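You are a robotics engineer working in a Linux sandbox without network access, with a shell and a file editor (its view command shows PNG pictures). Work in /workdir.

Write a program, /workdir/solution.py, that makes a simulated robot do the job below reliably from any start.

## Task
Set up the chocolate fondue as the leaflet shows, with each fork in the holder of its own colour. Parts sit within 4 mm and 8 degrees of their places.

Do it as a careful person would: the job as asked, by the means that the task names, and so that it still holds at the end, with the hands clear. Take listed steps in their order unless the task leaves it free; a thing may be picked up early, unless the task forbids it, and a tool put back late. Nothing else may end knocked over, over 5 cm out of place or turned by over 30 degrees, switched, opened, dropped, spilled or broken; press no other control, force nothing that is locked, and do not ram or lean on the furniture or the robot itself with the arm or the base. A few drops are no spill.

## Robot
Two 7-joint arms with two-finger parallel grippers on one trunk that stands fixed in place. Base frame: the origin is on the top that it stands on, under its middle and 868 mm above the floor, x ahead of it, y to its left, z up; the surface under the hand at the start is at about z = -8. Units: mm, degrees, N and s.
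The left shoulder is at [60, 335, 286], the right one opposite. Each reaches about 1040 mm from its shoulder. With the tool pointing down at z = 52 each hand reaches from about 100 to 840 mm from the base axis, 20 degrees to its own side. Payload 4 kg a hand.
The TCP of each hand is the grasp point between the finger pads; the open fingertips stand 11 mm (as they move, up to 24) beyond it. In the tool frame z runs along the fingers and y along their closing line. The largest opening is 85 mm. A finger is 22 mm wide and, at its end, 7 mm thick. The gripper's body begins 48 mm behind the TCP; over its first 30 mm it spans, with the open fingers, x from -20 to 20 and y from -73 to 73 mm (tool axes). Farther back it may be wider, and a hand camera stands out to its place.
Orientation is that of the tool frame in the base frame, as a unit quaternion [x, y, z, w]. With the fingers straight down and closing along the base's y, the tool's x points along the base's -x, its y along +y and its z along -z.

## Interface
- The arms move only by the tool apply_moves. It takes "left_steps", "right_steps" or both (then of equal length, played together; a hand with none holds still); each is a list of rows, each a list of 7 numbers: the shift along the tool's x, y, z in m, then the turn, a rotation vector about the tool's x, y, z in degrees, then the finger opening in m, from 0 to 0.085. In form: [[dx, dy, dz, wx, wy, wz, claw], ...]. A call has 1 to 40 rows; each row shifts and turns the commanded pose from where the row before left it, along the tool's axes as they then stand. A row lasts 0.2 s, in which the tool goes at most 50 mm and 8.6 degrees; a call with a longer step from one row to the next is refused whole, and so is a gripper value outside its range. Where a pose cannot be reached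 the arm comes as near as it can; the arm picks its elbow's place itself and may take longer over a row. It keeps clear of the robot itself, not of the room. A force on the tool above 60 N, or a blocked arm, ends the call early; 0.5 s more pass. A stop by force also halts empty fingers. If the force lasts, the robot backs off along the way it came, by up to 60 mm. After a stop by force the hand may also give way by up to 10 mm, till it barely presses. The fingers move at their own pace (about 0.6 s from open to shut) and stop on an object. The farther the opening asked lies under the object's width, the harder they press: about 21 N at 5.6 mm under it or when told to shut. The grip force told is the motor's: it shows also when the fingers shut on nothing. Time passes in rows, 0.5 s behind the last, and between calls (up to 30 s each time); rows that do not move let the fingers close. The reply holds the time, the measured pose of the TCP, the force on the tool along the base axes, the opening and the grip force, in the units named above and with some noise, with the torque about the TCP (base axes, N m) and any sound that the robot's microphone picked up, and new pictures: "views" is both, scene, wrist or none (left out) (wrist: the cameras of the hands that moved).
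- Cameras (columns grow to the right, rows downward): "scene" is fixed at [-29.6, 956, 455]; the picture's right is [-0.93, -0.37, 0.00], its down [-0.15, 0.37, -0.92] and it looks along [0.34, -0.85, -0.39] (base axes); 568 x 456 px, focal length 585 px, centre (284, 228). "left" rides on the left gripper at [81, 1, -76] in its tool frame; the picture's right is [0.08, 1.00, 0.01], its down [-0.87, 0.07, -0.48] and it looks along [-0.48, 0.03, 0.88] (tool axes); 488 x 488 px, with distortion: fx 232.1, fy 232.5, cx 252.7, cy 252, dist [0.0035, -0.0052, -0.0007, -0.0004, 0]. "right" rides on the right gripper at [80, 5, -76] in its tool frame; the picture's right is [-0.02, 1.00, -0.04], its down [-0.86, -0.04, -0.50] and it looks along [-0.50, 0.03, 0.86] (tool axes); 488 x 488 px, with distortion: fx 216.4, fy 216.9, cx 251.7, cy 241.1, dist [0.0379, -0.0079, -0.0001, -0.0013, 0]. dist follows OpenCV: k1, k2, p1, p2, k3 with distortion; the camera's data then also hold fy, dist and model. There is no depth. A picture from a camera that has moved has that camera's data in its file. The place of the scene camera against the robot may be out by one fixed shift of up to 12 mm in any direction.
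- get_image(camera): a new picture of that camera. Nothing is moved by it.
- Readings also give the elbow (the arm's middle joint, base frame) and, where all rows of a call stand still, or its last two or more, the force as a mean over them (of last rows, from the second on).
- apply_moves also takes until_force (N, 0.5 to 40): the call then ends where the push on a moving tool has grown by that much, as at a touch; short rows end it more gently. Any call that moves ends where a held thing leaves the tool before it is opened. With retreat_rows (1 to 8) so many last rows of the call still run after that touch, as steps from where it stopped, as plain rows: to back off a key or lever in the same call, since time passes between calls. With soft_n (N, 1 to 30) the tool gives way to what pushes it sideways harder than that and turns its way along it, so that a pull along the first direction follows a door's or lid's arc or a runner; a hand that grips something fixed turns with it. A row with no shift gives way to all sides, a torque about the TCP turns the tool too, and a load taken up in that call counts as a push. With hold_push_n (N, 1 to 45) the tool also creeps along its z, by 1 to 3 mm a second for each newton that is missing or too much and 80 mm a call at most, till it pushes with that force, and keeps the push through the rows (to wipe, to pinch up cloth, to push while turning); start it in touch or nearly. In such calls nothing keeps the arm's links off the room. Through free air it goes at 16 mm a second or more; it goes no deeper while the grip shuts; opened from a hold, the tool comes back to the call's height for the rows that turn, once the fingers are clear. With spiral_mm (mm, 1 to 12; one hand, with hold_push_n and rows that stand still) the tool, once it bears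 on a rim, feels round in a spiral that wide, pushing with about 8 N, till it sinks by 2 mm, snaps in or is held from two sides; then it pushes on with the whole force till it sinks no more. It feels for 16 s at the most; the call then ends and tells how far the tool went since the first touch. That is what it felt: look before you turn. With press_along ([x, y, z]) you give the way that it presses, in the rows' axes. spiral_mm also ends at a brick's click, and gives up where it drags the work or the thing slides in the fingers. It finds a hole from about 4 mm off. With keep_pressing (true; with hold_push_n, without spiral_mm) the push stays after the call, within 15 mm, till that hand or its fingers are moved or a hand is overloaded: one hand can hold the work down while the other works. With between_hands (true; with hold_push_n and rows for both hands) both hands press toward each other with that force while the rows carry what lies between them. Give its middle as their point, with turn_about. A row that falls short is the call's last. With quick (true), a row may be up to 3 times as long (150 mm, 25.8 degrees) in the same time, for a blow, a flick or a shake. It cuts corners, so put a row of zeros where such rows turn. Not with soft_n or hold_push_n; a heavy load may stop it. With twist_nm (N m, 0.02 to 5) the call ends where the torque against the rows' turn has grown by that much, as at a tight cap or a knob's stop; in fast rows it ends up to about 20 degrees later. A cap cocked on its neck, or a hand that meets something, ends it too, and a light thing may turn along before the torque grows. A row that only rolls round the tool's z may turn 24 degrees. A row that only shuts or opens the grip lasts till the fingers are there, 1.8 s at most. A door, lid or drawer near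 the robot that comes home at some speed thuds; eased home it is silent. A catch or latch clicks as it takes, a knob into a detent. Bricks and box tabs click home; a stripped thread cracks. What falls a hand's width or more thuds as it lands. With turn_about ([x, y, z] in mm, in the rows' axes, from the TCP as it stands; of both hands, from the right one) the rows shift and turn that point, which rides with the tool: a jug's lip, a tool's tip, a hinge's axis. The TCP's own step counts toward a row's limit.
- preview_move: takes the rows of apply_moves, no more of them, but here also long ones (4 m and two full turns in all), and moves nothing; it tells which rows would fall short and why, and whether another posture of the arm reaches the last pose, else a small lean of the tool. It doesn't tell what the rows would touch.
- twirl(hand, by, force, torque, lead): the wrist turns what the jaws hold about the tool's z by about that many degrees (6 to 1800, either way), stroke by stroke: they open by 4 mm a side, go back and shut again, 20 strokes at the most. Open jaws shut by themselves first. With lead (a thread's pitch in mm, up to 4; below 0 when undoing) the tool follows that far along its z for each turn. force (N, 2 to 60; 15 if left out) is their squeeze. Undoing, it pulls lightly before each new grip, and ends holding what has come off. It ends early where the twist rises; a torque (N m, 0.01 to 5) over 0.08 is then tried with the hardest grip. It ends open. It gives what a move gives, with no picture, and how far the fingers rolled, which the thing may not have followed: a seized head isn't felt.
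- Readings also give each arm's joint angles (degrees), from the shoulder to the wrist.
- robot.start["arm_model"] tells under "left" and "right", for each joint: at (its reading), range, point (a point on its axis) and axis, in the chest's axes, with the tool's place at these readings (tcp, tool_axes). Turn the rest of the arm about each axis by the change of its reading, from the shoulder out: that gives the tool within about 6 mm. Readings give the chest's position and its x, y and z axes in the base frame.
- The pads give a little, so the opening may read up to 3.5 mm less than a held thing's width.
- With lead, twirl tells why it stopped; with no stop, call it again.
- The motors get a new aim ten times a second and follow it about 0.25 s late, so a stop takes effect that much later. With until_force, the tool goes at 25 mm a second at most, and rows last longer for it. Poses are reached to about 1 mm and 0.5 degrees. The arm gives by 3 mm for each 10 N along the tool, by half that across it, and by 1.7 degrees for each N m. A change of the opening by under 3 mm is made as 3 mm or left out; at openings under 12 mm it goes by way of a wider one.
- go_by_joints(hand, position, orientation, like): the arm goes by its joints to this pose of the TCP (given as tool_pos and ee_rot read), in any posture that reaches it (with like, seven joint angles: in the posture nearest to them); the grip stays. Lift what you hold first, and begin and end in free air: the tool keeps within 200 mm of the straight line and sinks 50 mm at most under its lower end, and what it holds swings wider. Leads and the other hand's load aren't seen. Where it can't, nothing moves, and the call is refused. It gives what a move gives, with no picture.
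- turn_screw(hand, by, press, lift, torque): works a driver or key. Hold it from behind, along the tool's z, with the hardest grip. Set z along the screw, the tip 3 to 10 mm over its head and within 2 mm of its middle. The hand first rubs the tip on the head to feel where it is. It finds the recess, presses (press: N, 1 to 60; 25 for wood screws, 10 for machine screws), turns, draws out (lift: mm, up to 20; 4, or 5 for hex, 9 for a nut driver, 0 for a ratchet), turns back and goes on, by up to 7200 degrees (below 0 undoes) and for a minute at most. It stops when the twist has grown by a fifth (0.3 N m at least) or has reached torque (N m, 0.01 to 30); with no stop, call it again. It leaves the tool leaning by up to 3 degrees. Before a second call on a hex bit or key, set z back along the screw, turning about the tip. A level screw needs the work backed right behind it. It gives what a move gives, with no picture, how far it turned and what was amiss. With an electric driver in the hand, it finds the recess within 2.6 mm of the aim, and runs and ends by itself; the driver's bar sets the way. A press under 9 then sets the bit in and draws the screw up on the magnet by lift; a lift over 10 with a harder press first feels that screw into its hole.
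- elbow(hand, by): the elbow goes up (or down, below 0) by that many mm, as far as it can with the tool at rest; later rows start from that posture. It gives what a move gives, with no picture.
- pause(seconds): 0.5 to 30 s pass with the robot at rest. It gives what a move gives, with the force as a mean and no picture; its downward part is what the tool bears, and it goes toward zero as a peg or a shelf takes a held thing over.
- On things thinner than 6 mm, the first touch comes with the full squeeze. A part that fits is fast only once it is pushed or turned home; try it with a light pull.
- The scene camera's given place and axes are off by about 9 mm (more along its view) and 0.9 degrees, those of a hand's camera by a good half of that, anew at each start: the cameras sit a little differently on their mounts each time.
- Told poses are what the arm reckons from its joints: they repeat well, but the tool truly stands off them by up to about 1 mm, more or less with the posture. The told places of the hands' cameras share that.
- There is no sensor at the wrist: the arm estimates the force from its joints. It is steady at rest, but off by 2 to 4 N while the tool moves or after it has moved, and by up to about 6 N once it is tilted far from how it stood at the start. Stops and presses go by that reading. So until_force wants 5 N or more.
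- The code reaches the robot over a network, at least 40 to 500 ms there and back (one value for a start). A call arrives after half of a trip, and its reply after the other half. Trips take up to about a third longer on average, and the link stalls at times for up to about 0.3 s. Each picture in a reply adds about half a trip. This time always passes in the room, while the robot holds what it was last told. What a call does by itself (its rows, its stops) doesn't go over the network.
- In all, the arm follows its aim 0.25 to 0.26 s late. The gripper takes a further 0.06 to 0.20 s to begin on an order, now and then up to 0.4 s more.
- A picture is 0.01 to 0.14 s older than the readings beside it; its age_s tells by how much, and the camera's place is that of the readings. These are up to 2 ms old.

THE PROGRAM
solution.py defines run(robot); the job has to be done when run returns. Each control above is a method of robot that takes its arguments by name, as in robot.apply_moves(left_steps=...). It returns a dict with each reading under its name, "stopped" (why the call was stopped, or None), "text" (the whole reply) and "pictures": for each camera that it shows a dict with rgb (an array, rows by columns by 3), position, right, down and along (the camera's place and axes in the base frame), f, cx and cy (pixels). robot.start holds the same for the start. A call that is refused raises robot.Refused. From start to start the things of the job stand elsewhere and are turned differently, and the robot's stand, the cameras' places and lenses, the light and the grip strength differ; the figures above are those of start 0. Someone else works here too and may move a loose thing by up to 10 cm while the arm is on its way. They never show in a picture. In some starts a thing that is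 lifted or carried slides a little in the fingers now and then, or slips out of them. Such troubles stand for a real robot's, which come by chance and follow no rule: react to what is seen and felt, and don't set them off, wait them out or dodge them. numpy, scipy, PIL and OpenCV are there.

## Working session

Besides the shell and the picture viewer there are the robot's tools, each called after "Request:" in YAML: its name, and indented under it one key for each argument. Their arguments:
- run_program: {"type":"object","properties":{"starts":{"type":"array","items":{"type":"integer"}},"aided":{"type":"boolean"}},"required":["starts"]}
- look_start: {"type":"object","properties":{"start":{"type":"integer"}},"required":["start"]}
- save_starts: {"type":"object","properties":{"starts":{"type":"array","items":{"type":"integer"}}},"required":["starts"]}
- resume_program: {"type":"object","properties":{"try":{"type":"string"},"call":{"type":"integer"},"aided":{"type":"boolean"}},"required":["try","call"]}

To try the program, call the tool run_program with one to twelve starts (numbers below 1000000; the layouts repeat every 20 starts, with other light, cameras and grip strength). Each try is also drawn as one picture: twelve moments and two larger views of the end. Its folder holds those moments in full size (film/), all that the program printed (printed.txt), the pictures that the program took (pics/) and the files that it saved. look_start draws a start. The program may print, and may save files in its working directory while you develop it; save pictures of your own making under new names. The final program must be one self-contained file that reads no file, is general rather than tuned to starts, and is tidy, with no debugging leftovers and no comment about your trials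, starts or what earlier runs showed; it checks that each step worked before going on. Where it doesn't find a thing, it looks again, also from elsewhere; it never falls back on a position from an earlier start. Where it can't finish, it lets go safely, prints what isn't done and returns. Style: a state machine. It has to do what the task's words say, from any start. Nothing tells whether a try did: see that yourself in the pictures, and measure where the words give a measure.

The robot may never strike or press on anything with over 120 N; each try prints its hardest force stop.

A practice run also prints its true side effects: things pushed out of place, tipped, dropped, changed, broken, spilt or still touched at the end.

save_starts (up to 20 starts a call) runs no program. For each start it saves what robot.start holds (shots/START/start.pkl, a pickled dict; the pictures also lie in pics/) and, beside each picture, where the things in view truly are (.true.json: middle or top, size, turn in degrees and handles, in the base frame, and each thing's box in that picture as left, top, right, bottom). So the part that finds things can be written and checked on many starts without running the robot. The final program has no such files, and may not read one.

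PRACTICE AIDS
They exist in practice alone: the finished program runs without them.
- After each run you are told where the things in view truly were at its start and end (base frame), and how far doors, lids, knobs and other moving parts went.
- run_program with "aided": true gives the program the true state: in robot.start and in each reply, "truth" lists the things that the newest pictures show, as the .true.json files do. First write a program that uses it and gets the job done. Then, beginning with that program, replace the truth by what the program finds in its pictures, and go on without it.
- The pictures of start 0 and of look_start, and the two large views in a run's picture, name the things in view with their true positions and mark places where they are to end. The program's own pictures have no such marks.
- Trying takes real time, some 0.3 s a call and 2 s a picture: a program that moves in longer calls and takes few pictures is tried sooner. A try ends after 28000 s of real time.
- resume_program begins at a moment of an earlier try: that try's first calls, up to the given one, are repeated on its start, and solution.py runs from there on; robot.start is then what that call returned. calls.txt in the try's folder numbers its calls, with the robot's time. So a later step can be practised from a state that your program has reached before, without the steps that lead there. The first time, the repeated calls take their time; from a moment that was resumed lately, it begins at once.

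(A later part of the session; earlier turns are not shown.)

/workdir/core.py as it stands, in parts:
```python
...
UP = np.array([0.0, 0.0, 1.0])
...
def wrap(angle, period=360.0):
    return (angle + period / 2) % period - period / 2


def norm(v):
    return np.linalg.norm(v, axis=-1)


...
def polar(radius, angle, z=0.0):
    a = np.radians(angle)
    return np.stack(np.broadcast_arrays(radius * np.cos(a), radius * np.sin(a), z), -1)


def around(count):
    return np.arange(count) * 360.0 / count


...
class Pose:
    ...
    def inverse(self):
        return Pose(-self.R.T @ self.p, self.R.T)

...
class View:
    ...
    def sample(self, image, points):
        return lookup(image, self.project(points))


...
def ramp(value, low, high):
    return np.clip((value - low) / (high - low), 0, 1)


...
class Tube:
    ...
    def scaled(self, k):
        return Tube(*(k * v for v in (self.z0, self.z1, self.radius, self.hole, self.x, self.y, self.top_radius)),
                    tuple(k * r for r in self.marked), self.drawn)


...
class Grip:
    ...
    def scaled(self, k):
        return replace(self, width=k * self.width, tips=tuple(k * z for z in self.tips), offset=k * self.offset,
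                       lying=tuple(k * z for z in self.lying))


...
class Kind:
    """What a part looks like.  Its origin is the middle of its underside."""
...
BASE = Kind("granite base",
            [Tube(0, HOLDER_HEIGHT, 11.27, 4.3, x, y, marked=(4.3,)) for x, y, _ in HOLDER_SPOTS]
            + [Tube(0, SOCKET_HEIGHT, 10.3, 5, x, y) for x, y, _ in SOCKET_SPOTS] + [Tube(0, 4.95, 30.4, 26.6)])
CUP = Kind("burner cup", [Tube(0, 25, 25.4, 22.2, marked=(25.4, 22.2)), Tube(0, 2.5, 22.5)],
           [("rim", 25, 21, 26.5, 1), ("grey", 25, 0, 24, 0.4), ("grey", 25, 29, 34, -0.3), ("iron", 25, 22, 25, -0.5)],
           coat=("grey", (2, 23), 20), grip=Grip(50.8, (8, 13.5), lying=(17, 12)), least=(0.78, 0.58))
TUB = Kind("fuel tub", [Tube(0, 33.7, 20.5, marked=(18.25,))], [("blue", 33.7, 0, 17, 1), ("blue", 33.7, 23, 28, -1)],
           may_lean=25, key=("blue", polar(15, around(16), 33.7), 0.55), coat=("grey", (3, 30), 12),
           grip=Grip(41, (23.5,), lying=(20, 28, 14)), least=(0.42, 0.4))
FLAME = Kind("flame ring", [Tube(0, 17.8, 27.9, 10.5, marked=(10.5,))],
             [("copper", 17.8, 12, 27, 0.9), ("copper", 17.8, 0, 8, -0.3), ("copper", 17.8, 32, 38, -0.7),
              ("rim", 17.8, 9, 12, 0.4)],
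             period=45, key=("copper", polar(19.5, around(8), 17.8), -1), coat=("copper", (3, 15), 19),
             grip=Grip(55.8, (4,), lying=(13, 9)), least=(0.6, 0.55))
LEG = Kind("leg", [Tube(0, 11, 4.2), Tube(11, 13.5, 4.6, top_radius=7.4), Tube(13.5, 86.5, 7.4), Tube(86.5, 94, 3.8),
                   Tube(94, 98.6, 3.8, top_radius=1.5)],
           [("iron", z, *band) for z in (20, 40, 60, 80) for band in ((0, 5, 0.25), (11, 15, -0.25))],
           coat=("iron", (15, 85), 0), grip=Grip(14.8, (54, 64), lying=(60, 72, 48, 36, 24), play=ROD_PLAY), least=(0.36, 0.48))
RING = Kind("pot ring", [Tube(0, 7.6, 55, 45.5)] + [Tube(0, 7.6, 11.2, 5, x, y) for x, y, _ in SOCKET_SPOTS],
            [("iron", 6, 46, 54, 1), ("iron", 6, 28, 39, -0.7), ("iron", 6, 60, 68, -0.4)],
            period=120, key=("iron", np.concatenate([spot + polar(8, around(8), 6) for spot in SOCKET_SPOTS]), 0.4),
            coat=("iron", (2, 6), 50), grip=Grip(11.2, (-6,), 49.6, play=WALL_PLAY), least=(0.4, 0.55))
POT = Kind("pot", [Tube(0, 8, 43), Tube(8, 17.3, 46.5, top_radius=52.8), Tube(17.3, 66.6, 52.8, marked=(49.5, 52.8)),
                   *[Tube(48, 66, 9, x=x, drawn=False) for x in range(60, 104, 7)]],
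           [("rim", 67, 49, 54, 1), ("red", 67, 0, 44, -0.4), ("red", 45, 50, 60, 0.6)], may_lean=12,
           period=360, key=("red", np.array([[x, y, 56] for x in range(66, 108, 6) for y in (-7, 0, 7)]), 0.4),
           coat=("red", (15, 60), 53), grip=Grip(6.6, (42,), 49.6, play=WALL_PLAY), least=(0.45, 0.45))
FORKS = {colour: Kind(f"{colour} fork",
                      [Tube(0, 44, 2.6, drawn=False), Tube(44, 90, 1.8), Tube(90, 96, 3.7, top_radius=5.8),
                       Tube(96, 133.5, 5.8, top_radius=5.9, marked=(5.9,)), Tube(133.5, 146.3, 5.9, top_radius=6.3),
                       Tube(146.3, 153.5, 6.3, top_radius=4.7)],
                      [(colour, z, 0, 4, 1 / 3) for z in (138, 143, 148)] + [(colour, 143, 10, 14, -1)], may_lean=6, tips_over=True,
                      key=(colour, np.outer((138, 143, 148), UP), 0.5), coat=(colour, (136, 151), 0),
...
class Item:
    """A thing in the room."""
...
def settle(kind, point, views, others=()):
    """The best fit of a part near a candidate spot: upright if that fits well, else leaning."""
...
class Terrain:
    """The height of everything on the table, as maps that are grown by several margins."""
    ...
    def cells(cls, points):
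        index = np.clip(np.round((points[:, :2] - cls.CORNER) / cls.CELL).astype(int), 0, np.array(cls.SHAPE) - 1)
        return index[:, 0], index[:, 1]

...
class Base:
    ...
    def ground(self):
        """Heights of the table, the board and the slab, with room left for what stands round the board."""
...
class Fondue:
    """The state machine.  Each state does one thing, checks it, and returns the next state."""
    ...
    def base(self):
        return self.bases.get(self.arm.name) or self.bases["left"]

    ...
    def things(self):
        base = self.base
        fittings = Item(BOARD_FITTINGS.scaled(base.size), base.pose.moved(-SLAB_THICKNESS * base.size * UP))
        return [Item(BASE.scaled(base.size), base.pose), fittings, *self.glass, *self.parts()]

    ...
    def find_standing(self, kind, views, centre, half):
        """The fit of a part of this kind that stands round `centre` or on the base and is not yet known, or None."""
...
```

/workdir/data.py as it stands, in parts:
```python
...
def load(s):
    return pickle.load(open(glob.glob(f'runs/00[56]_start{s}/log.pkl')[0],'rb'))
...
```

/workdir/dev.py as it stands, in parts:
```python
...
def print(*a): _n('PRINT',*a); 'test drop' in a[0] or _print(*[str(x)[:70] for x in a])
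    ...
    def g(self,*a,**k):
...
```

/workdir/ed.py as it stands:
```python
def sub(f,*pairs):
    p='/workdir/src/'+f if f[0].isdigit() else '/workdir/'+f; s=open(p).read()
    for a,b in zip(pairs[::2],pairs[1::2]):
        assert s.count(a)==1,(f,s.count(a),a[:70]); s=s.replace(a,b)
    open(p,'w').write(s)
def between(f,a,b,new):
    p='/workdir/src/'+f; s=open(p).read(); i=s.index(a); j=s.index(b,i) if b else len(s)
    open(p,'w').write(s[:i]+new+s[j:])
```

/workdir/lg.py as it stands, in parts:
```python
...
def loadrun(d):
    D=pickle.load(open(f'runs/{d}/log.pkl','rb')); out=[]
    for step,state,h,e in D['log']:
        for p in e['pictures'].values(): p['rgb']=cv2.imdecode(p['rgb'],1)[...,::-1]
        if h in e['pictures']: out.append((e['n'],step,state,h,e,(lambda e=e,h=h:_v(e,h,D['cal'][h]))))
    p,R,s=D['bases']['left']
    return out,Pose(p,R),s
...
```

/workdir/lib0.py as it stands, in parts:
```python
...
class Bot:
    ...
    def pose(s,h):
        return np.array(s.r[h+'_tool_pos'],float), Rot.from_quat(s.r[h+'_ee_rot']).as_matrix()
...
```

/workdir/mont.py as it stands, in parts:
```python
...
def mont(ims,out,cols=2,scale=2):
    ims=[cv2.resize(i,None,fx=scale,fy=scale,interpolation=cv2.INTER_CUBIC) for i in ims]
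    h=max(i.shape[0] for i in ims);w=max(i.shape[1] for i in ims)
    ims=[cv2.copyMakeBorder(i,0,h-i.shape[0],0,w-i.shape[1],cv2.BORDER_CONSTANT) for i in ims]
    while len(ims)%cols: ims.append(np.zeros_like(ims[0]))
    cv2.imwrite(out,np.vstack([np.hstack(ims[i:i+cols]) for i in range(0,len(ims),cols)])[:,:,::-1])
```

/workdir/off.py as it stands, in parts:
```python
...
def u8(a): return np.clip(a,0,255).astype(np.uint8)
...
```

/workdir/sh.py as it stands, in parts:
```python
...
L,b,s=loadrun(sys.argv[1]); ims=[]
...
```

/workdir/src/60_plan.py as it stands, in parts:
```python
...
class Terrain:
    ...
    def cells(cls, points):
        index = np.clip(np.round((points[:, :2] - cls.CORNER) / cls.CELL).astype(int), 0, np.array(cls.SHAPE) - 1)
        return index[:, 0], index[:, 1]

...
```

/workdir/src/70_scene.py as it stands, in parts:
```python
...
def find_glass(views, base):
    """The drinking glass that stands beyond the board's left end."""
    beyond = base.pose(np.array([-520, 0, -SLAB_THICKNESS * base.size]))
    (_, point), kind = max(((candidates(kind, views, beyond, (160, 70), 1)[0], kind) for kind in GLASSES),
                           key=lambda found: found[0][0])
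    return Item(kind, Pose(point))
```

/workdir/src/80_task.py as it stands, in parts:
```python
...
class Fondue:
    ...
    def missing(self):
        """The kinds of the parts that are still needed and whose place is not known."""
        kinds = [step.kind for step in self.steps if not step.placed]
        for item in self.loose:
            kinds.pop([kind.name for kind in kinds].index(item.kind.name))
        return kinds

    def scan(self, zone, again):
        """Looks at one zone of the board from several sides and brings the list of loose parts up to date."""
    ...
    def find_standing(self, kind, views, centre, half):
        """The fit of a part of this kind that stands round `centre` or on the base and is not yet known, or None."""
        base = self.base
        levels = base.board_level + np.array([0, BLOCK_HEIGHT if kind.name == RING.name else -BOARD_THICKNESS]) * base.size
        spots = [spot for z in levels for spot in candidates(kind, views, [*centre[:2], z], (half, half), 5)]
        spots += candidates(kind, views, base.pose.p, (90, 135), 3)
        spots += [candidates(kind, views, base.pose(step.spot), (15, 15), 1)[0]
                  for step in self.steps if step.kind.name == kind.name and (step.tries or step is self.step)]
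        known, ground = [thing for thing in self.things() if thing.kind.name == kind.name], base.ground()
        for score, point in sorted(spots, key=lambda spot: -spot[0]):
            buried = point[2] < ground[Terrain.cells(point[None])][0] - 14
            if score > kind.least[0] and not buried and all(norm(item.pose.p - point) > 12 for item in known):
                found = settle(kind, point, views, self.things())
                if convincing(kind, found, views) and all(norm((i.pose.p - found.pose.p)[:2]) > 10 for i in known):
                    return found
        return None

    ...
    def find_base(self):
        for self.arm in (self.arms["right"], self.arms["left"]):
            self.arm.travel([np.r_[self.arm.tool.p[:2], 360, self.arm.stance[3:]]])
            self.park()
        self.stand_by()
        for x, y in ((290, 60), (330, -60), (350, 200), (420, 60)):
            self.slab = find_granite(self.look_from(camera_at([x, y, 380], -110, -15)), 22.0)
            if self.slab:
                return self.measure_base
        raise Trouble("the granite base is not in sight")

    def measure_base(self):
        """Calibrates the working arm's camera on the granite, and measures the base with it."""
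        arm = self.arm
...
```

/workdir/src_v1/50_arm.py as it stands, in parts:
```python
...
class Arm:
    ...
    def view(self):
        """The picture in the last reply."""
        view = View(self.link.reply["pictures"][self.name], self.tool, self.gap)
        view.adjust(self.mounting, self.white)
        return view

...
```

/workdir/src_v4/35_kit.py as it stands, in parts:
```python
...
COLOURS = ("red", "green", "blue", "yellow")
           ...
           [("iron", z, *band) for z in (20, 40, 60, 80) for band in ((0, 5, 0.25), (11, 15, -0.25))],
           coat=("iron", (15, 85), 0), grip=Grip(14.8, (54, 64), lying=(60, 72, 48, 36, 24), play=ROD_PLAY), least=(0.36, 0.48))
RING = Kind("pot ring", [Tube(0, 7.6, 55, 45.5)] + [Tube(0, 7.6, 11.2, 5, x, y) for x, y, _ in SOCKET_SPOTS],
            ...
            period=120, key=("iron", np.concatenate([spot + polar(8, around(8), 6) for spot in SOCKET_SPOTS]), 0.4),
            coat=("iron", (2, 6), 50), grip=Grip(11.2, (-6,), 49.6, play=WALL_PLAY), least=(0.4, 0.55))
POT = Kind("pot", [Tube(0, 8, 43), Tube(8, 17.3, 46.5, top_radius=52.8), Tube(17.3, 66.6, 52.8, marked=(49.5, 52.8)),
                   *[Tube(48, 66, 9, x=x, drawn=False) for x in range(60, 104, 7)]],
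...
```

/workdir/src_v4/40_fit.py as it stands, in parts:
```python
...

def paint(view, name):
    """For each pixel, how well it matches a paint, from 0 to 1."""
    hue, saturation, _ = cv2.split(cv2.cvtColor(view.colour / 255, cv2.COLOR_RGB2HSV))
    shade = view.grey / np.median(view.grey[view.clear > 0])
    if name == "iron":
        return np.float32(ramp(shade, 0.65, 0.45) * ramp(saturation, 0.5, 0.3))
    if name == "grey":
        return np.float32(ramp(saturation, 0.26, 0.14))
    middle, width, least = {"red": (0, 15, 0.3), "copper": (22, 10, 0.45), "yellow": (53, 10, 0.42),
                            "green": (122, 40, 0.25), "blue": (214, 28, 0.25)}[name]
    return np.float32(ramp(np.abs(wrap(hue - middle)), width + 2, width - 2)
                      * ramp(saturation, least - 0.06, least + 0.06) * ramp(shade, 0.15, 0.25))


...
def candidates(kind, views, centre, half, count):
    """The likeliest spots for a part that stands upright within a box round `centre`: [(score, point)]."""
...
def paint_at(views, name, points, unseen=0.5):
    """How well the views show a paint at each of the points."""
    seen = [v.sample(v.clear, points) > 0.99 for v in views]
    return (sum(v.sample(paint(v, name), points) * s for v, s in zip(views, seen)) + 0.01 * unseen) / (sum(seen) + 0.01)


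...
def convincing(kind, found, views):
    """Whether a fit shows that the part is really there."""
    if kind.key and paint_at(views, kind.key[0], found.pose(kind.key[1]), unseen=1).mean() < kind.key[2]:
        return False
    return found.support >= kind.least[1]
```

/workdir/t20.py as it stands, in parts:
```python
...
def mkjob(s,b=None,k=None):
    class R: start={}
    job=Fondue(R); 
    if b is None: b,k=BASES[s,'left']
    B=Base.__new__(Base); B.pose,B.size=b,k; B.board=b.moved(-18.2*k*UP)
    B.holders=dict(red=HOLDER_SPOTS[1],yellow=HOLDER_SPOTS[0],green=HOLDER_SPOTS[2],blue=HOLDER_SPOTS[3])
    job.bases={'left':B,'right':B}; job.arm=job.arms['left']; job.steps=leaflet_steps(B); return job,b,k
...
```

```bash
cd /workdir && cat lg.py sh.py; grep -B2 "confirm yellow fork.*False" runs/019_start6[36]/log.txt | grep -o "start6.\|#[0-9]*" | tr '\n' ' '; grep -B8 "confirm pot ring.*False" runs/019_start6[69]/log.txt | grep -o "#[0-9]*" | tr '\n' ' '
```

```text
from off import *
def loadrun(d):
    D=pickle.load(open(f'runs/{d}/log.pkl','rb')); out=[]
    for step,state,h,e in D['log']:
        for p in e['pictures'].values(): p['rgb']=cv2.imdecode(p['rgb'],1)[...,::-1]
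        if h in e['pictures']: out.append((e['n'],step,state,h,e,(lambda e=e,h=h:_v(e,h,D['cal'][h]))))
    p,R,s=D['bases']['left']
    return out,Pose(p,R),s
def _v(e,h,c):
    v=mkview(e,h); v.adjust(*c); return v
"""sh.py RUN n n n .. : pictures with the in-hand model drawn"""
from lg import *
import sys
L,b,s=loadrun(sys.argv[1]); ims=[]
K={'burner cup':CUP,'fuel tub':TUB,'flame ring':FLAME,'leg':LEG,'pot ring':RING,'pot':POT,**{k.name:k for k in FORKS.values()}}
for n,step,state,h,e,mk in L:
    if str(n) in sys.argv[2:]:
        v=mk(); im=u8(v.colour).copy()
        if e['in_hand']:
            P,_=visible_outline(K[step.rstrip(' 123')].scaled(s),v.tool@Pose(*e['in_hand']),v,())
            for q in v.project(P): cv2.circle(im,tuple(int(round(x)) for x in q),0,(0,255,0),-1)
        cv2.putText(im,str(n),(4,18),0,.6,(255,255,0),2); ims.append(im)
mont(ims,'v/a.png',3,1)
start63 #299 start63 start63 start63 #314 start63 start63 start63 #329 start63 start63 start63 start66 start66 start66 start66 start66 start66 start66 start66 start66 start66 start66 start66 start66 start66 start66 #134 #135 #181 #182 
```

```bash
cd /workdir && grep -A6 "yellow fork verify" runs/019_start66/log.txt | grep -o "#[0-9]*.*PIC" | cut -c1-6; N=$(grep -A6 "yellow fork verify" runs/019_start66/log.txt | grep "PIC" | grep -o "#[0-9]*" | head -1 | tr -d '#'); python3 sh.py 019_start66 135 $N && cp v/a.png v/b.png; python3 sh.py 019_start63 299 && python3 -c "
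import cv2,numpy as np
a=cv2.imread('v/a.png');b=cv2.imread('v/b.png');cv2.imwrite('v/a.png',np.hstack([a[:,:488],b[:,:976]]))"
```

```text
#292 r
```

View /workdir/v/a.png

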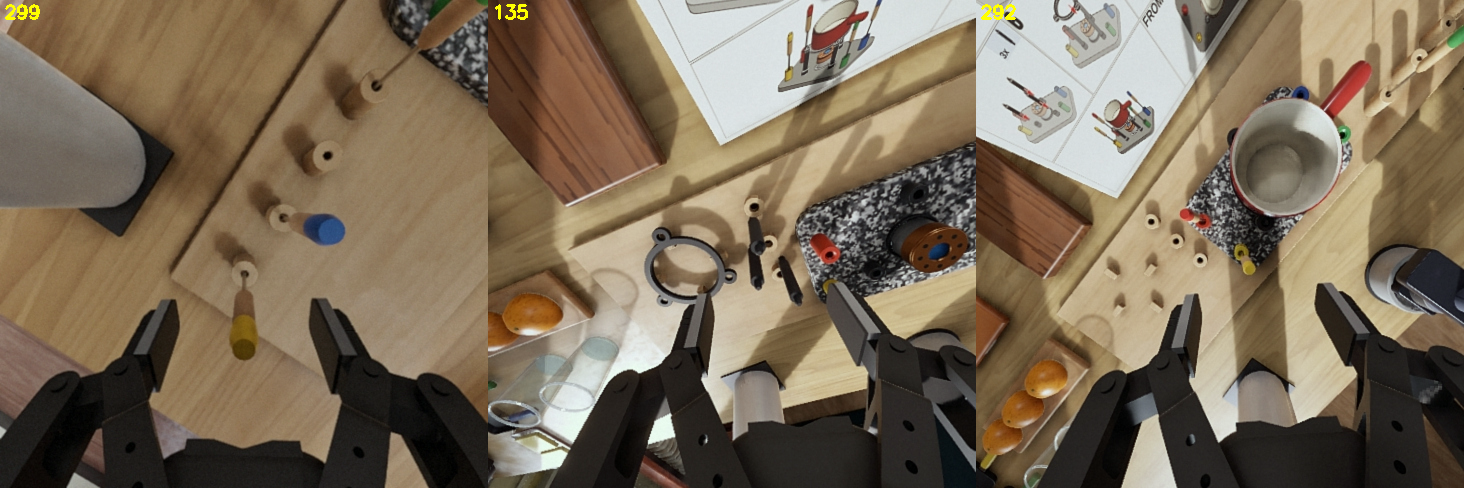

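```bash
cd /workdir && cat > t30.py <<'E'
"""hue/sat of caps, holders, tub, flame ring, pot over runs"""
from lg import *
import glob,sys
O={}
for d in sorted(glob.glob('runs/01[4-9]*')):
    if not os.path.exists(d+'/log.pkl'): continue
    try: L,b,s=loadrun(d[5:])
    except Exception as ex: print(d,ex); continue
    S={}
    for n,step,state,h,e,mk in L:
        if state not in('survey','approach','verify','audit','measure_base'): continue
        v=mk(); 
        for t in e.get('truth') or []:
            if 'dipping' in t['name'] and t.get('tilt',9)<1:
                c=t['name'].split()[0]; P=np.array(t['centre'])+np.outer([62,67,72],UP)*s
            elif t['name']=='flame ring' and t.get('tilt',9)<1 and state=='survey': c='copper'; P=np.array(t['centre'])+polar(24.5*s,around(12),9)
            elif 'fuel' in t['name'] and t.get('tilt',9)<1 and state=='survey': c='tub'; P=np.array(t['centre'])+polar(10*s,around(12),17)
            else: continue
            if v.sample(v.clear,P).min()<1 or norm(P[0]-v.pose.p)>330: continue
            hsv=cv2.cvtColor(np.median(v.sample(v.colour,P),0)[None,None]/255,cv2.COLOR_RGB2HSV)[0,0]
            S.setdefault(c,[]).append((wrap(hsv[0]-100)+100,hsv[1]))
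        if state=='survey':
            P=b(np.array([[x,y,-18.2] for x in(230,290,350) for y in(40,80,120)])*s); P=P[v.sample(v.clear,P)>.99]
            if len(P)>4: S.setdefault('wood',[]).append(cv2.cvtColor(np.median(v.sample(v.colour,P),0)[None,None]/255,cv2.COLOR_RGB2HSV)[0,0,:2])
            P=b(np.array([[x,y,-30] for x in(-300,-200,200,300) for y in(175,190)])*s); P=P[v.sample(v.clear,P)>.99]
            if len(P)>2: S.setdefault('table',[]).append(cv2.cvtColor(np.median(v.sample(v.colour,P),0)[None,None]/255,cv2.COLOR_RGB2HSV)[0,0,:2])
    O[d[5:]]=S
pickle.dump(O,open('/tmp/hs.pkl','wb'))
for c in ('yellow','red','green','blue','tub','copper','wood','table'):
    A=np.array([np.percentile(S[c],[10,50,90],axis=0) for S in O.values() if c in S])
    print(c,len(A),'hue p10 min %.0f | med'%A[:,0,0].min(),np.percentile(A[:,1,0],[0,10,50,90,100]).round(),'| p90 max %.0f'%A[:,2,0].max(),' sat p10 min %.2f med'%A[:,0,1].min(),np.percentile(A[:,1,1],[0,10,50,90,100]).round(2))
print(' '.join('%.0f/%.2f:%.0f/%.2f'%(*np.median(S['yellow'],0),*np.median(S['table'],0)) for S in O.values()))
E
python3 t30.py
```

```text
yellow 41 hue p10 min 38 | med [42. 47. 51. 53. 55.] | p90 max 60  sat p10 min 0.49 med [0.59 0.63 0.68 0.73 0.76]
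red 41 hue p10 min -8 | med [-7. -4.  4.  8. 12.] | p90 max 13  sat p10 min 0.58 med [0.68 0.7  0.76 0.8  0.84]
green 40 hue p10 min 104 | med [109. 113. 121. 126. 132.] | p90 max 135  sat p10 min 0.39 med [0.43 0.48 0.51 0.54 0.59]
blue 39 hue p10 min 210 | med [213. 215. 218. 221. 222.] | p90 max 226  sat p10 min 0.54 med [0.59 0.61 0.65 0.68 0.71]
tub 35 hue p10 min 200 | med [200. 201. 206. 209. 211.] | p90 max 212  sat p10 min 0.52 med [0.57 0.6  0.65 0.71 0.76]
copper 41 hue p10 min 14 | med [15. 18. 22. 24. 27.] | p90 max 33  sat p10 min 0.42 med [0.64 0.65 0.69 0.76 0.81]
wood 41 hue p10 min 17 | med [28. 32. 36. 39. 43.] | p90 max 52  sat p10 min 0.14 med [0.23 0.23 0.31 0.36 0.4 ]
table 41 hue p10 min 26 | med [28. 31. 35. 38. 40.] | p90 max 45  sat p10 min 0.12 med [0.22 0.24 0.31 0.36 0.4 ]
51/0.70:38/0.33 52/0.65:38/0.22 50/0.71:28/0.33 42/0.64:31/0.27 52/0.63:37/0.30 54/0.70:37/0.33 49/0.67:31/0.25 51/0.65:31/0.30 54/0.67:37/0.36 47/0.66:36/0.39 53/0.67:33/0.33 55/0.64:38/0.33 53/0.69:37/0.31 52/0.68:30/0.26 52/0.67:31/0.23 51/0.73:38/0.25 48/0.70:32/0.28 51/0.70:39/0.31 52/0.59:40/0.23 48/0.73:38/0.31 52/0.71:35/0.23 52/0.72:36/0.35 46/0.69:31/0.26 46/0.67:32/0.28 51/0.76:38/0.34 46/0.69:37/0.33 48/0.67:34/0.30 52/0.70:37/0.40 52/0.70:35/0.25 52/0.68:38/0.36 50/0.62:35/0.24 49/0.73:31/0.37 49/0.67:35/0.34 53/0.66:38/0.28 47/0.74:32/0.32 51/0.63:35/0.29 49/0.73:33/0.35 50/0.75:38/0.35 53/0.64:35/0.29 52/0.72:35/0.31 49/0.60:39/0.27
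```

```bash
cd /workdir && python3 - <<'E'
from ed import *
sub('40_fit.py','''    middle, width, least = {"red": (0, 15, 0.3), "copper": (22, 10, 0.45), "yellow": (53, 10, 0.42),
                            "green": (122, 40, 0.25), "blue": (214, 28, 0.25)}[name]
''','''    middle, width, least = PAINTS[name]
''','''def paint(view, name):''','''PAINTS = {"red": (0, 15, 0.3), "copper": (22, 10, 0.45), "yellow": (53, 10, 0.42),       # hue, its leeway, least saturation
          "green": (122, 40, 0.25), "blue": (214, 28, 0.25)}


def paint(view, name):''')
E
./build.sh dev.py; cat > t31.py <<'E'
"""candidate scores (true / best false) in the surveys for paint settings"""
from lg import *
import glob,sys,core
SET=[dict(core.PAINTS),dict(core.PAINTS,red=(0,18,.42),yellow=(52,15,.48),copper=(21,12,.48)),dict(core.PAINTS,red=(0,20,.5),yellow=(52,17,.5),copper=(21,14,.52))]
O=[]
for d in sorted(glob.glob('runs/01[4-9]*'))[int(sys.argv[1])::2]:
    if not os.path.exists(d+'/log.pkl'): continue
    L,b,s=loadrun(d[5:]); T={}
    for n,step,state,h,e,mk in L:
        if state=='survey':
            for t in e['truth']: T[t['name']]=t
    V={(st,hh):[mk() for n,step,state,h,e,mk in L if state==st and h==hh][:8] for st in('survey','measure_base') for hh in('left','right')}
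    lv=b.p[2]-18.2*s; r={}
    for i,P in enumerate(SET):
        core.PAINTS.update(P)
        for K,nm,hh in ((FORKS['red'],'red dipping fork','right'),(FORKS['yellow'],'yellow dipping fork','right'),(POT,'chocolate pot','right'),(FLAME,'flame ring','left')):
            C=candidates(K.scaled(s),V['survey',hh],[320,b.p[1]+Fondue.ZONES[hh],lv],(200,200),4); ok=[norm(p[:2]-T[nm]['centre'][:2])<(35 if K is POT else 8) for _,p in C]
            r[K.name,i]=max([c[0] for c,o in zip(C,ok) if o],default=0),max(c[0] for c,o in zip(C,ok) if not o)
        for c in('red','yellow'):
            H=Kind("holder", BASE.tubes[:1], [(c, 36, 5, 10, 0.6), (c, 20, 0, 9, 0.4),(c, 36, 15, 20, -0.7)])
            x=np.array([[q[0] for q in candidates(H,V['measure_base',hh],b.p,(150,150),2)] for hh in('left','right')]); r[c+' holder',i]=x[:,0].min(),x[:,1].max()
    O.append((d,r))
pickle.dump(O,open(f'/tmp/t31_{sys.argv[1]}.pkl','wb'))
E
(python3 t31.py 0 & python3 t31.py 1; wait); cat > t31b.py <<'E'
import pickle,numpy as np
O=pickle.load(open('/tmp/t31_0.pkl','rb'))+pickle.load(open('/tmp/t31_1.pkl','rb'))
for k in sorted(O[0][1]):
    a=np.array([r[k] for d,r in O]); print(k,'true',np.sort(a[:,0])[[0,1,2,len(a)//2]].round(2),'false',np.sort(a[:,1])[[len(a)//2,-2,-1]].round(2),'gap %.2f'%(a[:,0]-a[:,1]).min(),O[a[:,0].argmin()][0][5:])
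E
python3 t31b.py
```

```text
('flame ring', 0) true [0.87 0.91 0.91 1.08] false [0.3  0.4  0.47] gap 0.50 019_start63
('flame ring', 1) true [0.94 0.94 0.95 1.08] false [0.3  0.47 0.51] gap 0.52 015_start28
('flame ring', 2) true [0.92 0.94 0.99 1.1 ] false [0.33 0.54 0.55] gap 0.46 014_start14
('pot', 0) true [0.73 0.81 0.82 0.88] false [0.24 0.29 0.31] gap 0.52 017_start38
('pot', 1) true [0.74 0.81 0.84 0.9 ] false [0.24 0.28 0.32] gap 0.53 017_start38
('pot', 2) true [0.73 0.81 0.84 0.9 ] false [0.24 0.28 0.32] gap 0.52 017_start38
('red fork', 0) true [0.85 0.86 0.86 0.91] false [0.26 0.45 0.46] gap 0.45 017_start39
('red fork', 1) true [0.83 0.85 0.86 0.89] false [0.27 0.45 0.47] gap 0.41 017_start39
('red fork', 2) true [0.85 0.86 0.86 0.9 ] false [0.27 0.45 0.47] gap 0.40 017_start39
('red holder', 0) true [0.8  0.8  0.81 0.84] false [0.01 0.13 0.17] gap 0.67 017_start36
('red holder', 1) true [0.79 0.8  0.8  0.83] false [0.02 0.15 0.18] gap 0.66 017_start36
('red holder', 2) true [0.75 0.77 0.77 0.81] false [0.02 0.16 0.18] gap 0.66 016_start11
('yellow fork', 0) true [0.75 0.77 0.78 0.84] false [0.05 0.16 0.19] gap 0.66 014_start17
('yellow fork', 1) true [0.7  0.73 0.74 0.82] false [0.09 0.17 0.18] gap 0.53 018_start42
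('yellow fork', 2) true [0.71 0.72 0.72 0.82] false [0.1  0.2  0.22] gap 0.54 018_start42
('yellow holder', 0) true [0.61 0.62 0.64 0.8 ] false [0.01 0.05 0.05] gap 0.61 017_start37
('yellow holder', 1) true [0.76 0.76 0.77 0.81] false [0.04 0.14 0.29] gap 0.50 019_start67
('yellow holder', 2) true [0.74 0.74 0.76 0.8 ] false [0.05 0.19 0.35] gap 0.44 014_start7
```

```bash
cd /workdir && python3 - <<'E'
from ed import *
between('40_fit.py','PAINTS = ','def paint','''# Hue, its leeway and the least saturation.
PAINTS = {"red": (0, 19, 0.42), "copper": (21, 13, 0.48), "yellow": (52, 16, 0.45),
          "green": (122, 40, 0.25), "blue": (214, 28, 0.25)}


''')
sub('40_fit.py','''    """Whether a fit shows that the part is really there."""
    if kind.key and paint_at(views, kind.key[0], found.pose(kind.key[1]), unseen=1).mean() < kind.key[2]:
        return False
    return found.support >= kind.least[1]
''','''    """Whether a fit shows that the part is really there.  Where the edges are clear, a sheen may hide some paint."""
    if kind.key:
        name, points, share = kind.key
        if paint_at(views, name, found.pose(points), unseen=1).mean() < share * (0.4 if found.support > 0.78 else 1):
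            return False
    return found.support >= kind.least[1]
''')
E
./build.sh dev.py; cat > t32.py <<'E'
"""candidate scores + supports for all kinds in the surveys"""
from lg import *
import glob,sys,core
O=[]
for d in sorted(glob.glob('runs/01[4-9]*'))[int(sys.argv[1])::2]:
    if not os.path.exists(d+'/log.pkl'): continue
    L,b,s=loadrun(d[5:]); T=[]
    for n,step,state,h,e,mk in L:
        if state=='survey': T+=e['truth']
    V={hh:[mk() for n,step,state,h,e,mk in L if state=='survey' and h==hh] for hh in('left','right')}
    lv=b.p[2]-18.2*s; r={}
    for K,nm,hh in ((CUP,'burner cup','left'),(TUB,'fuel paste tub','left'),(LEG,'iron leg','left'),(RING,'pot ring','left'),(FORKS['green'],'green dipping fork','right'),(FORKS['blue'],'blue dipping fork','right')):
        C=[c for z in (0,11.7 if K is RING else -12) for c in candidates(K.scaled(s),V[hh],[320,b.p[1]+Fondue.ZONES[hh],lv+z*s],(200,200),5)]
        P={tuple(t['centre'][:2]) for t in T if t['name']==nm}; near=lambda p,q:norm(p[:2]-q)<18
        r[K.name,0]=min(max([c for c,p in C if near(p,q)],default=0) for q in P),max(c for c,p in C if not any(near(p,q) for q in P))
    O.append((d,r))
pickle.dump(O,open(f'/tmp/t31_{sys.argv[1]}.pkl','wb'))
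E
(python3 t32.py 0 & python3 t32.py 1; wait); python3 t31b.py
```

```text
Traceback (most recent call last):
  File "/workdir/t32.py", line 15, in <module>
    r[K.name,0]=min(max([c for c,p in C if near(p,q)],default=0) for q in P),max(c for c,p in C if not any(near(p,q) for q in P))
                                                                             ~~~^^^^^^^^^^^^^^^^^^^^^^^^^^^^^^^^^^^^^^^^^^^^^^^^^
ValueError: max() iterable argument is empty
Traceback (most recent call last):
  File "/workdir/t31b.py", line 4, in <module>
    a=np.array([r[k] for d,r in O]); print(k,'true',np.sort(a[:,0])[[0,1,2,len(a)//2]].round(2),'false',np.sort(a[:,1])[[len(a)//2,-2,-1]].round(2),'gap %.2f'%(a[:,0]-a[:,1]).min(),O[a[:,0].argmin()][0][5:])
                ~^^^
KeyError: ('flame ring', 0)
```

```bash
cd /workdir && sed -i 's/max(c for c,p in C if not any(near(p,q) for q in P))/max([c for c,p in C if not any(near(p,q) for q in P)],default=0)/' t32.py && (python3 t32.py 0 & python3 t32.py 1; wait); python3 t31b.py
```

```text
('blue fork', 0) true [0.84 0.84 0.86 0.9 ] false [0.27 0.31 0.32] gap 0.56 016_start11
('burner cup', 0) true [0.98 1.   1.01 1.11] false [0.6  0.69 0.7 ] gap 0.33 017_start32
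('fuel tub', 0) true [0.63 0.64 0.72 1.  ] false [0.22 0.3  0.31] gap 0.45 014_start1
('green fork', 0) true [0.62 0.65 0.8  0.9 ] false [0.28 0.3  0.31] gap 0.35 017_start23
('leg', 0) true [0.31 0.36 0.42 0.59] false [0.33 0.41 0.41] gap 0.03 017_start38
('pot ring', 0) true [0.34 0.54 0.7  0.85] false [0.17 0.2  0.23] gap 0.18 017_start38
```

```bash
cd /workdir && cat > t33.py <<'E'
"""edge supports of true and false candidates in the surveys"""
from lg import *
from t20 import mkjob
import glob,sys,core
O=[]
for d in sorted(glob.glob('runs/01[4-9]*'))[int(sys.argv[1])::2]:
    if not os.path.exists(d+'/log.pkl'): continue
    L,b,s=loadrun(d[5:]); T=[]
    for n,step,state,h,e,mk in L:
        if state=='survey': T+=e['truth']
    V={hh:[mk() for n,step,state,h,e,mk in L if state=='survey' and h==hh] for hh in('left','right')}
    if d.endswith('017_start38'): mont([u8(v.colour) for v in V['left']],'v/a.png',3,1)
    lv=b.p[2]-18.2*s; r={}; job,_,_=mkjob(0,b,s)
    for K,nm,hh in ((LEG,'iron leg','left'),(RING,'pot ring','left')):
        K=K.scaled(s)
        C=[c for z in (0,11.7 if nm=='pot ring' else -12) for c in candidates(K,V[hh],[320,b.p[1]+Fondue.ZONES[hh],lv+z*s],(200,200),5)]+candidates(K,V[hh],b.p,(90,135),3)
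        F=[settle(K,p,V[hh],job.things()) for c,p in C if c>.22]
        P={tuple(t['centre']) for t in T if t['name']==nm}; near=lambda f,q:norm(f.pose(K.height/2*UP)-q)<(14 if nm=='pot ring' else 4)
        r[K.name,0]=min(max([f.support for f in F if near(f,q)],default=0) for q in P),max([f.support for f in F if not any(near(f,q) for q in P)],default=0)
        r[K.name,1]=r[K.name,0][0],max([f.support for f in F if not any(norm(f.pose.p[:2]-q[:2])<14 for q in P)],default=0)
    O.append((d,r))
pickle.dump(O,open(f'/tmp/t31_{sys.argv[1]}.pkl','wb'))
E
(python3 t33.py 0 & python3 t33.py 1; wait); python3 t31b.py
```

```text
('leg', 0) true [0.49 0.61 0.65 0.73] false [0.69 0.84 0.87] gap -0.14 017_start23
('leg', 1) true [0.49 0.61 0.65 0.73] false [0.31 0.56 0.56] gap 0.10 017_start23
('pot ring', 0) true [0.83 0.87 0.89 0.93] false [0.   0.3  0.35] gap 0.48 017_start23
('pot ring', 1) true [0.83 0.87 0.89 0.93] false [0.   0.3  0.35] gap 0.48 017_start23
```

View /workdir/v/a.png

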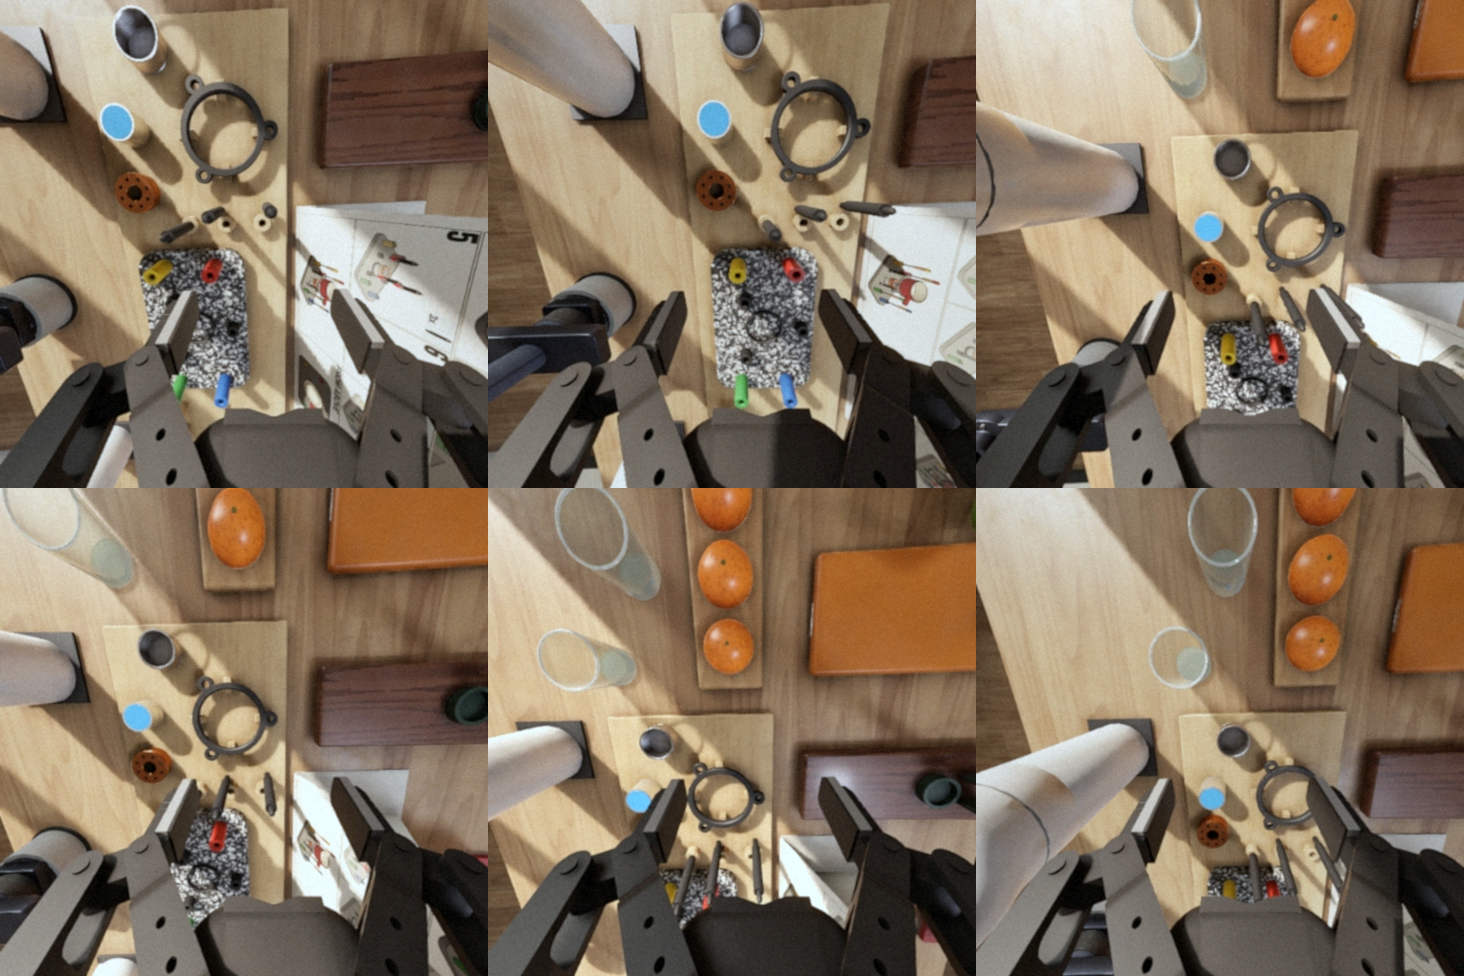

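```bash
cd /workdir && cat > t34.py <<'E'
"""iron paint variants; leg z errors"""
from lg import *
from t20 import mkjob
import glob,sys,core
O=[]; p0=core.paint
def mkp(a,b,c,d):
    def paint(view,name):
        if name!='iron': return p0(view,name)
        hue, saturation, _ = cv2.split(cv2.cvtColor(view.colour / 255, cv2.COLOR_RGB2HSV)); shade = view.grey / np.median(view.grey[view.clear > 0])
        return np.float32(ramp(shade,a,b)*ramp(saturation,c,d))
    return paint
for d in sorted(glob.glob('runs/01[4-9]*'))[int(sys.argv[1])::2]:
    if not os.path.exists(d+'/log.pkl'): continue
    L,b,s=loadrun(d[5:]); T=[]
    for n,step,state,h,e,mk in L:
        if state=='survey': T+=e['truth']
    V=[mk() for n,step,state,h,e,mk in L if state=='survey' and h=='left']
    lv=b.p[2]-18.2*s; r={}; job,_,_=mkjob(0,b,s); cen=np.array([320,b.p[1]+330,lv])
    for i,a in enumerate([(.65,.45,.5,.3),(.8,.5,.5,.3),(.85,.55,.45,.25),(.9,.5,.45,.2)]):
      core.paint=mkp(*a)
      for K,nm in ((LEG,'iron leg'),(RING,'pot ring')):
        C=[c for z in (0,11.7 if K is RING else -12) for c in candidates(K.scaled(s),V,cen+z*s*UP,(200,200),5)]+candidates(K.scaled(s),V,b.p,(90,135),3)
        P={tuple(t['centre'][:2]) for t in T if t['name']==nm}; near=lambda p,q:norm(p[:2]-q)<18
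        r[K.name,i]=min(max([c for c,p in C if near(p,q)],default=0) for q in P),max([c for c,p in C if not any(near(p,q) for q in P)],default=0)
    core.paint=p0; P=np.array(list({tuple(t['centre']) for t in T if t['name']=='iron leg'})); o=[]
    for k in range(3):
        K=job.steps[3].kind; f=job.find_standing(K,V,cen,200)
        if f: it=Item(K,f.pose); job.loose.append(it); e=it.middle-P[norm(P-it.middle).argmin()]; o.append(f'{e[2]:.0f}'+(f'(xy{norm(e[:2]):.0f})' if norm(e[:2])>2 else '')+(f'(s{f.support:.2f})' if f.support<.62 else ''))
    print(d[5:].replace('_start','/'),','.join(o),end='; ',flush=True)
    O.append((d,r))
pickle.dump(O,open(f'/tmp/t31_{sys.argv[1]}.pkl','wb'))
E
(python3 t34.py 0 >o1.txt & python3 t34.py 1 >o2.txt; wait); cat o1.txt o2.txt; echo; python3 t31b.py
```

```text
014/1 1,0,1; 014/14 -1,0,0; 014/3 1,0,1; 014/5 1,1,1; 014/7 1,1,2; 015/20 1,1,0; 015/25 1,-9,1; 015/28 2,0,0; 016/10 1,1,1(s0.61); 017/23 -0(s0.60),1,-1(s0.52); 017/33 1,1,0; 017/36 2,2,2; 017/38 ; 018/40 1,1,1; 018/44 1,1,1; 018/48 0,0,1; 019/61 0,0,0; 019/63 0,0,0; 019/65 0,2,0; 019/67 2,1,1; 019/73 0,0,-0; 014/13 0,0,1; 014/17 0,-0,-0; 014/4 -0,1,1; 014/6 -0,-1,-0; 014/9 1,1,1; 015/22 1,1,1; 015/27 1,2,1; 015/30 1,1,1; 016/11 -0,-0,0; 017/32 1,0,0; 017/35 0,0,0; 017/37 0,0,-0; 017/39 1,0,0; 018/42 1,1,0; 018/46 0,1,1; 018/49 1,1,1; 019/62 0,0,0; 019/64 0,1,0; 019/66 0,0,0; 019/69 1,1,0; 
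('leg', 0) true [0.31 0.36 0.42 0.59] false [0.33 0.41 0.41] gap 0.03 017_start38
('leg', 1) true [0.37 0.42 0.42 0.53] false [0.33 0.4  0.41] gap 0.04 017_start38
('leg', 2) true [0.36 0.37 0.38 0.52] false [0.34 0.4  0.41] gap -0.01 016_start10
('leg', 3) true [0.33 0.34 0.35 0.52] false [0.33 0.39 0.41] gap -0.02 018_start44
('pot ring', 0) true [0.34 0.54 0.7  0.85] false [0.19 0.23 0.23] gap 0.14 017_start38
('pot ring', 1) true [0.54 0.66 0.78 0.86] false [0.19 0.23 0.26] gap 0.32 017_start38
('pot ring', 2) true [0.62 0.74 0.82 0.89] false [0.19 0.23 0.26] gap 0.39 017_start38
('pot ring', 3) true [0.58 0.71 0.81 0.88] false [0.18 0.22 0.25] gap 0.36 017_start38
```

```bash
cd /workdir && python3 - <<'E'
from ed import *
sub('40_fit.py','ramp(shade, 0.65, 0.45)','ramp(shade, 0.78, 0.48)')
E
./build.sh dev.py; cat > t33.py <<'E'
"""false leg candidates in the surveys"""
from lg import *
from t20 import mkjob
import glob,sys,core
for d in sorted(glob.glob('runs/01[4-9]*'))[int(sys.argv[1])::2]:
    if not os.path.exists(d+'/log.pkl'): continue
    L,b,s=loadrun(d[5:]); T=[]
    for n,step,state,h,e,mk in L:
        if state=='survey': T+=e['truth']
    lv=b.p[2]-18.2*s; job,_,_=mkjob(0,b,s); K=LEG.scaled(s); g=job.base.ground()
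    P={tuple(t['centre']) for t in T if t['name']=='iron leg'}
    for hh in('left','right'):
        V=[mk() for n,step,state,h,e,mk in L if state=='survey' and h==hh]
        for c,p in [c for z in (0,-12) for c in candidates(K,V,[320,b.p[1]+Fondue.ZONES[hh],lv+z*s],(200,200),5)]+candidates(K,V,b.p,(90,135),3):
            if c>.22 and p[2]>g[Terrain.cells(p[None])][0]-14:
                f=settle(K,p,V,job.things()); e=min(norm(f.pose(K.height/2*UP)-q) for q in P); exy=min(norm((f.pose(K.height/2*UP)-q)[:2]) for q in P)
                if f.support>.42 and exy>5: print(d[5:],hh[0],f'sc{c:.2f} sup{f.support:.2f} n{f.count} lean{f.pose.lean:.0f} e{e:.0f}',b.inverse()(f.pose.p).round())
E
(python3 t33.py 0 >o1.txt & python3 t33.py 1 >o2.txt; wait); cat o1.txt o2.txt
```

```text
014_start7 l sc0.25 sup0.46 n329 lean6 e20 [-138.  126.  -32.]
015_start25 l sc0.25 sup0.44 n285 lean7 e154 [-334.   31.  -20.]
015_start25 l sc0.28 sup0.50 n301 lean0 e19 [-149.   58.  -28.]
015_start28 l sc0.34 sup0.47 n322 lean0 e15 [-129.  120.  -18.]
015_start28 l sc0.41 sup0.56 n347 lean0 e19 [-129.  120.  -29.]
018_start40 l sc0.27 sup0.42 n354 lean0 e17 [-136.  104.  -23.]
018_start48 l sc0.32 sup0.56 n276 lean0 e22 [-128.  119.  -32.]
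014_start6 l sc0.28 sup0.47 n321 lean0 e20 [-158.   96.  -30.]
017_start37 l sc0.33 sup0.43 n347 lean0 e18 [-133.  115.  -18.]
017_start37 l sc0.26 sup0.43 n411 lean0 e16 [-148.   75.  -18.]
017_start39 l sc0.33 sup0.50 n369 lean0 e21 [-141.  131.  -31.]
018_start46 l sc0.32 sup0.46 n307 lean0 e19 [-158.   95.  -29.]
019_start64 l sc0.28 sup0.44 n363 lean2 e33 [-127.  137.  -32.]
```

```bash
cd /workdir && python3 - <<'E'
from ed import *
sub('80_task.py','''        for score, point in sorted(spots, key=lambda spot: -spot[0]):
            buried = point[2] < ground[Terrain.cells(point[None])][0] - 14
            if score > kind.least[0] and not buried and all(norm(item.pose.p - point) > 12 for item in known):
''','''        spots = [(score - (max(ground[Terrain.cells(point)] - point[2], 0) / 30) ** 2, point) for score, point in spots]
        for score, point in sorted(spots, key=first, reverse=True):
            if score > kind.least[0] and all(norm(item.pose.p - point) > 12 for item in known):
''','''            return self.measure_base
        return self.choose

    def search''','''            return self.measure_base
        self.step = self.steps[0]
        return self.search if self.missing() else self.choose

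    def search''')
sub('60_plan.py','np.round((points[:, :2] - cls.CORNER)','np.round((points[..., :2] - cls.CORNER)','return index[:, 0], index[:, 1]','return index[..., 0], index[..., 1]')
sub('35_kit.py','least=(0.36, 0.48)','least=(0.3, 0.48)','least=(0.4, 0.55))\nPOT','least=(0.3, 0.55))\nPOT')
sub('70_scene.py','key=lambda found: found[0][0])','key=lambda found: found[0][0])')
E
./build.sh dev.py; cat > t35.py <<'E'
"""replay the surveys: found parts vs truth"""
from lg import *
from t20 import mkjob
import glob,sys,core
NM={'burner cup':'burner cup','fuel tub':'fuel paste tub','flame ring':'flame ring','leg':'iron leg','pot ring':'pot ring','pot':'chocolate pot',**{c+' fork':c+' dipping fork' for c in COLOURS}}
for d in sorted(glob.glob('runs/'+sys.argv[2]+'*'))[int(sys.argv[1])::2]:
    if not os.path.exists(d+'/log.pkl'): continue
    L,b,s=loadrun(d[5:]); T=sum((e.get('truth',[]) for n,step,state,h,e,mk in L if state=='survey'),[]); job,_,_=mkjob(0,b,s); o=[]
    job.take_over=lambda arm:setattr(job,'arm',arm)
    for hh in('left','right'):
        V=[mk() for n,step,state,h,e,mk in L if state=='survey' and h==hh]; job.look_from=lambda t:V.pop(0); job.scan(hh,0)
    for it in job.loose:
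        e=min((it.middle-t['centre'] for t in T if t['name']==NM[it.kind.name]),key=norm)
        if abs(e[2])>3 or abs(norm(e[:2])-{'pot':26.5,'pot ring':8.7}.get(it.kind.name,0))>2.5: o.append(f'{it.kind.name}{e.round()}')
    if o or job.missing(): print(d[5:],o,[k.name for k in job.missing()])
E
(python3 t35.py 0 '01[4-9]' >o1.txt & python3 t35.py 1 '01[4-9]' >o2.txt; wait); cat o1.txt o2.txt
```

```text
017_start38 ['leg[ 1. -0.  3.]'] []
```

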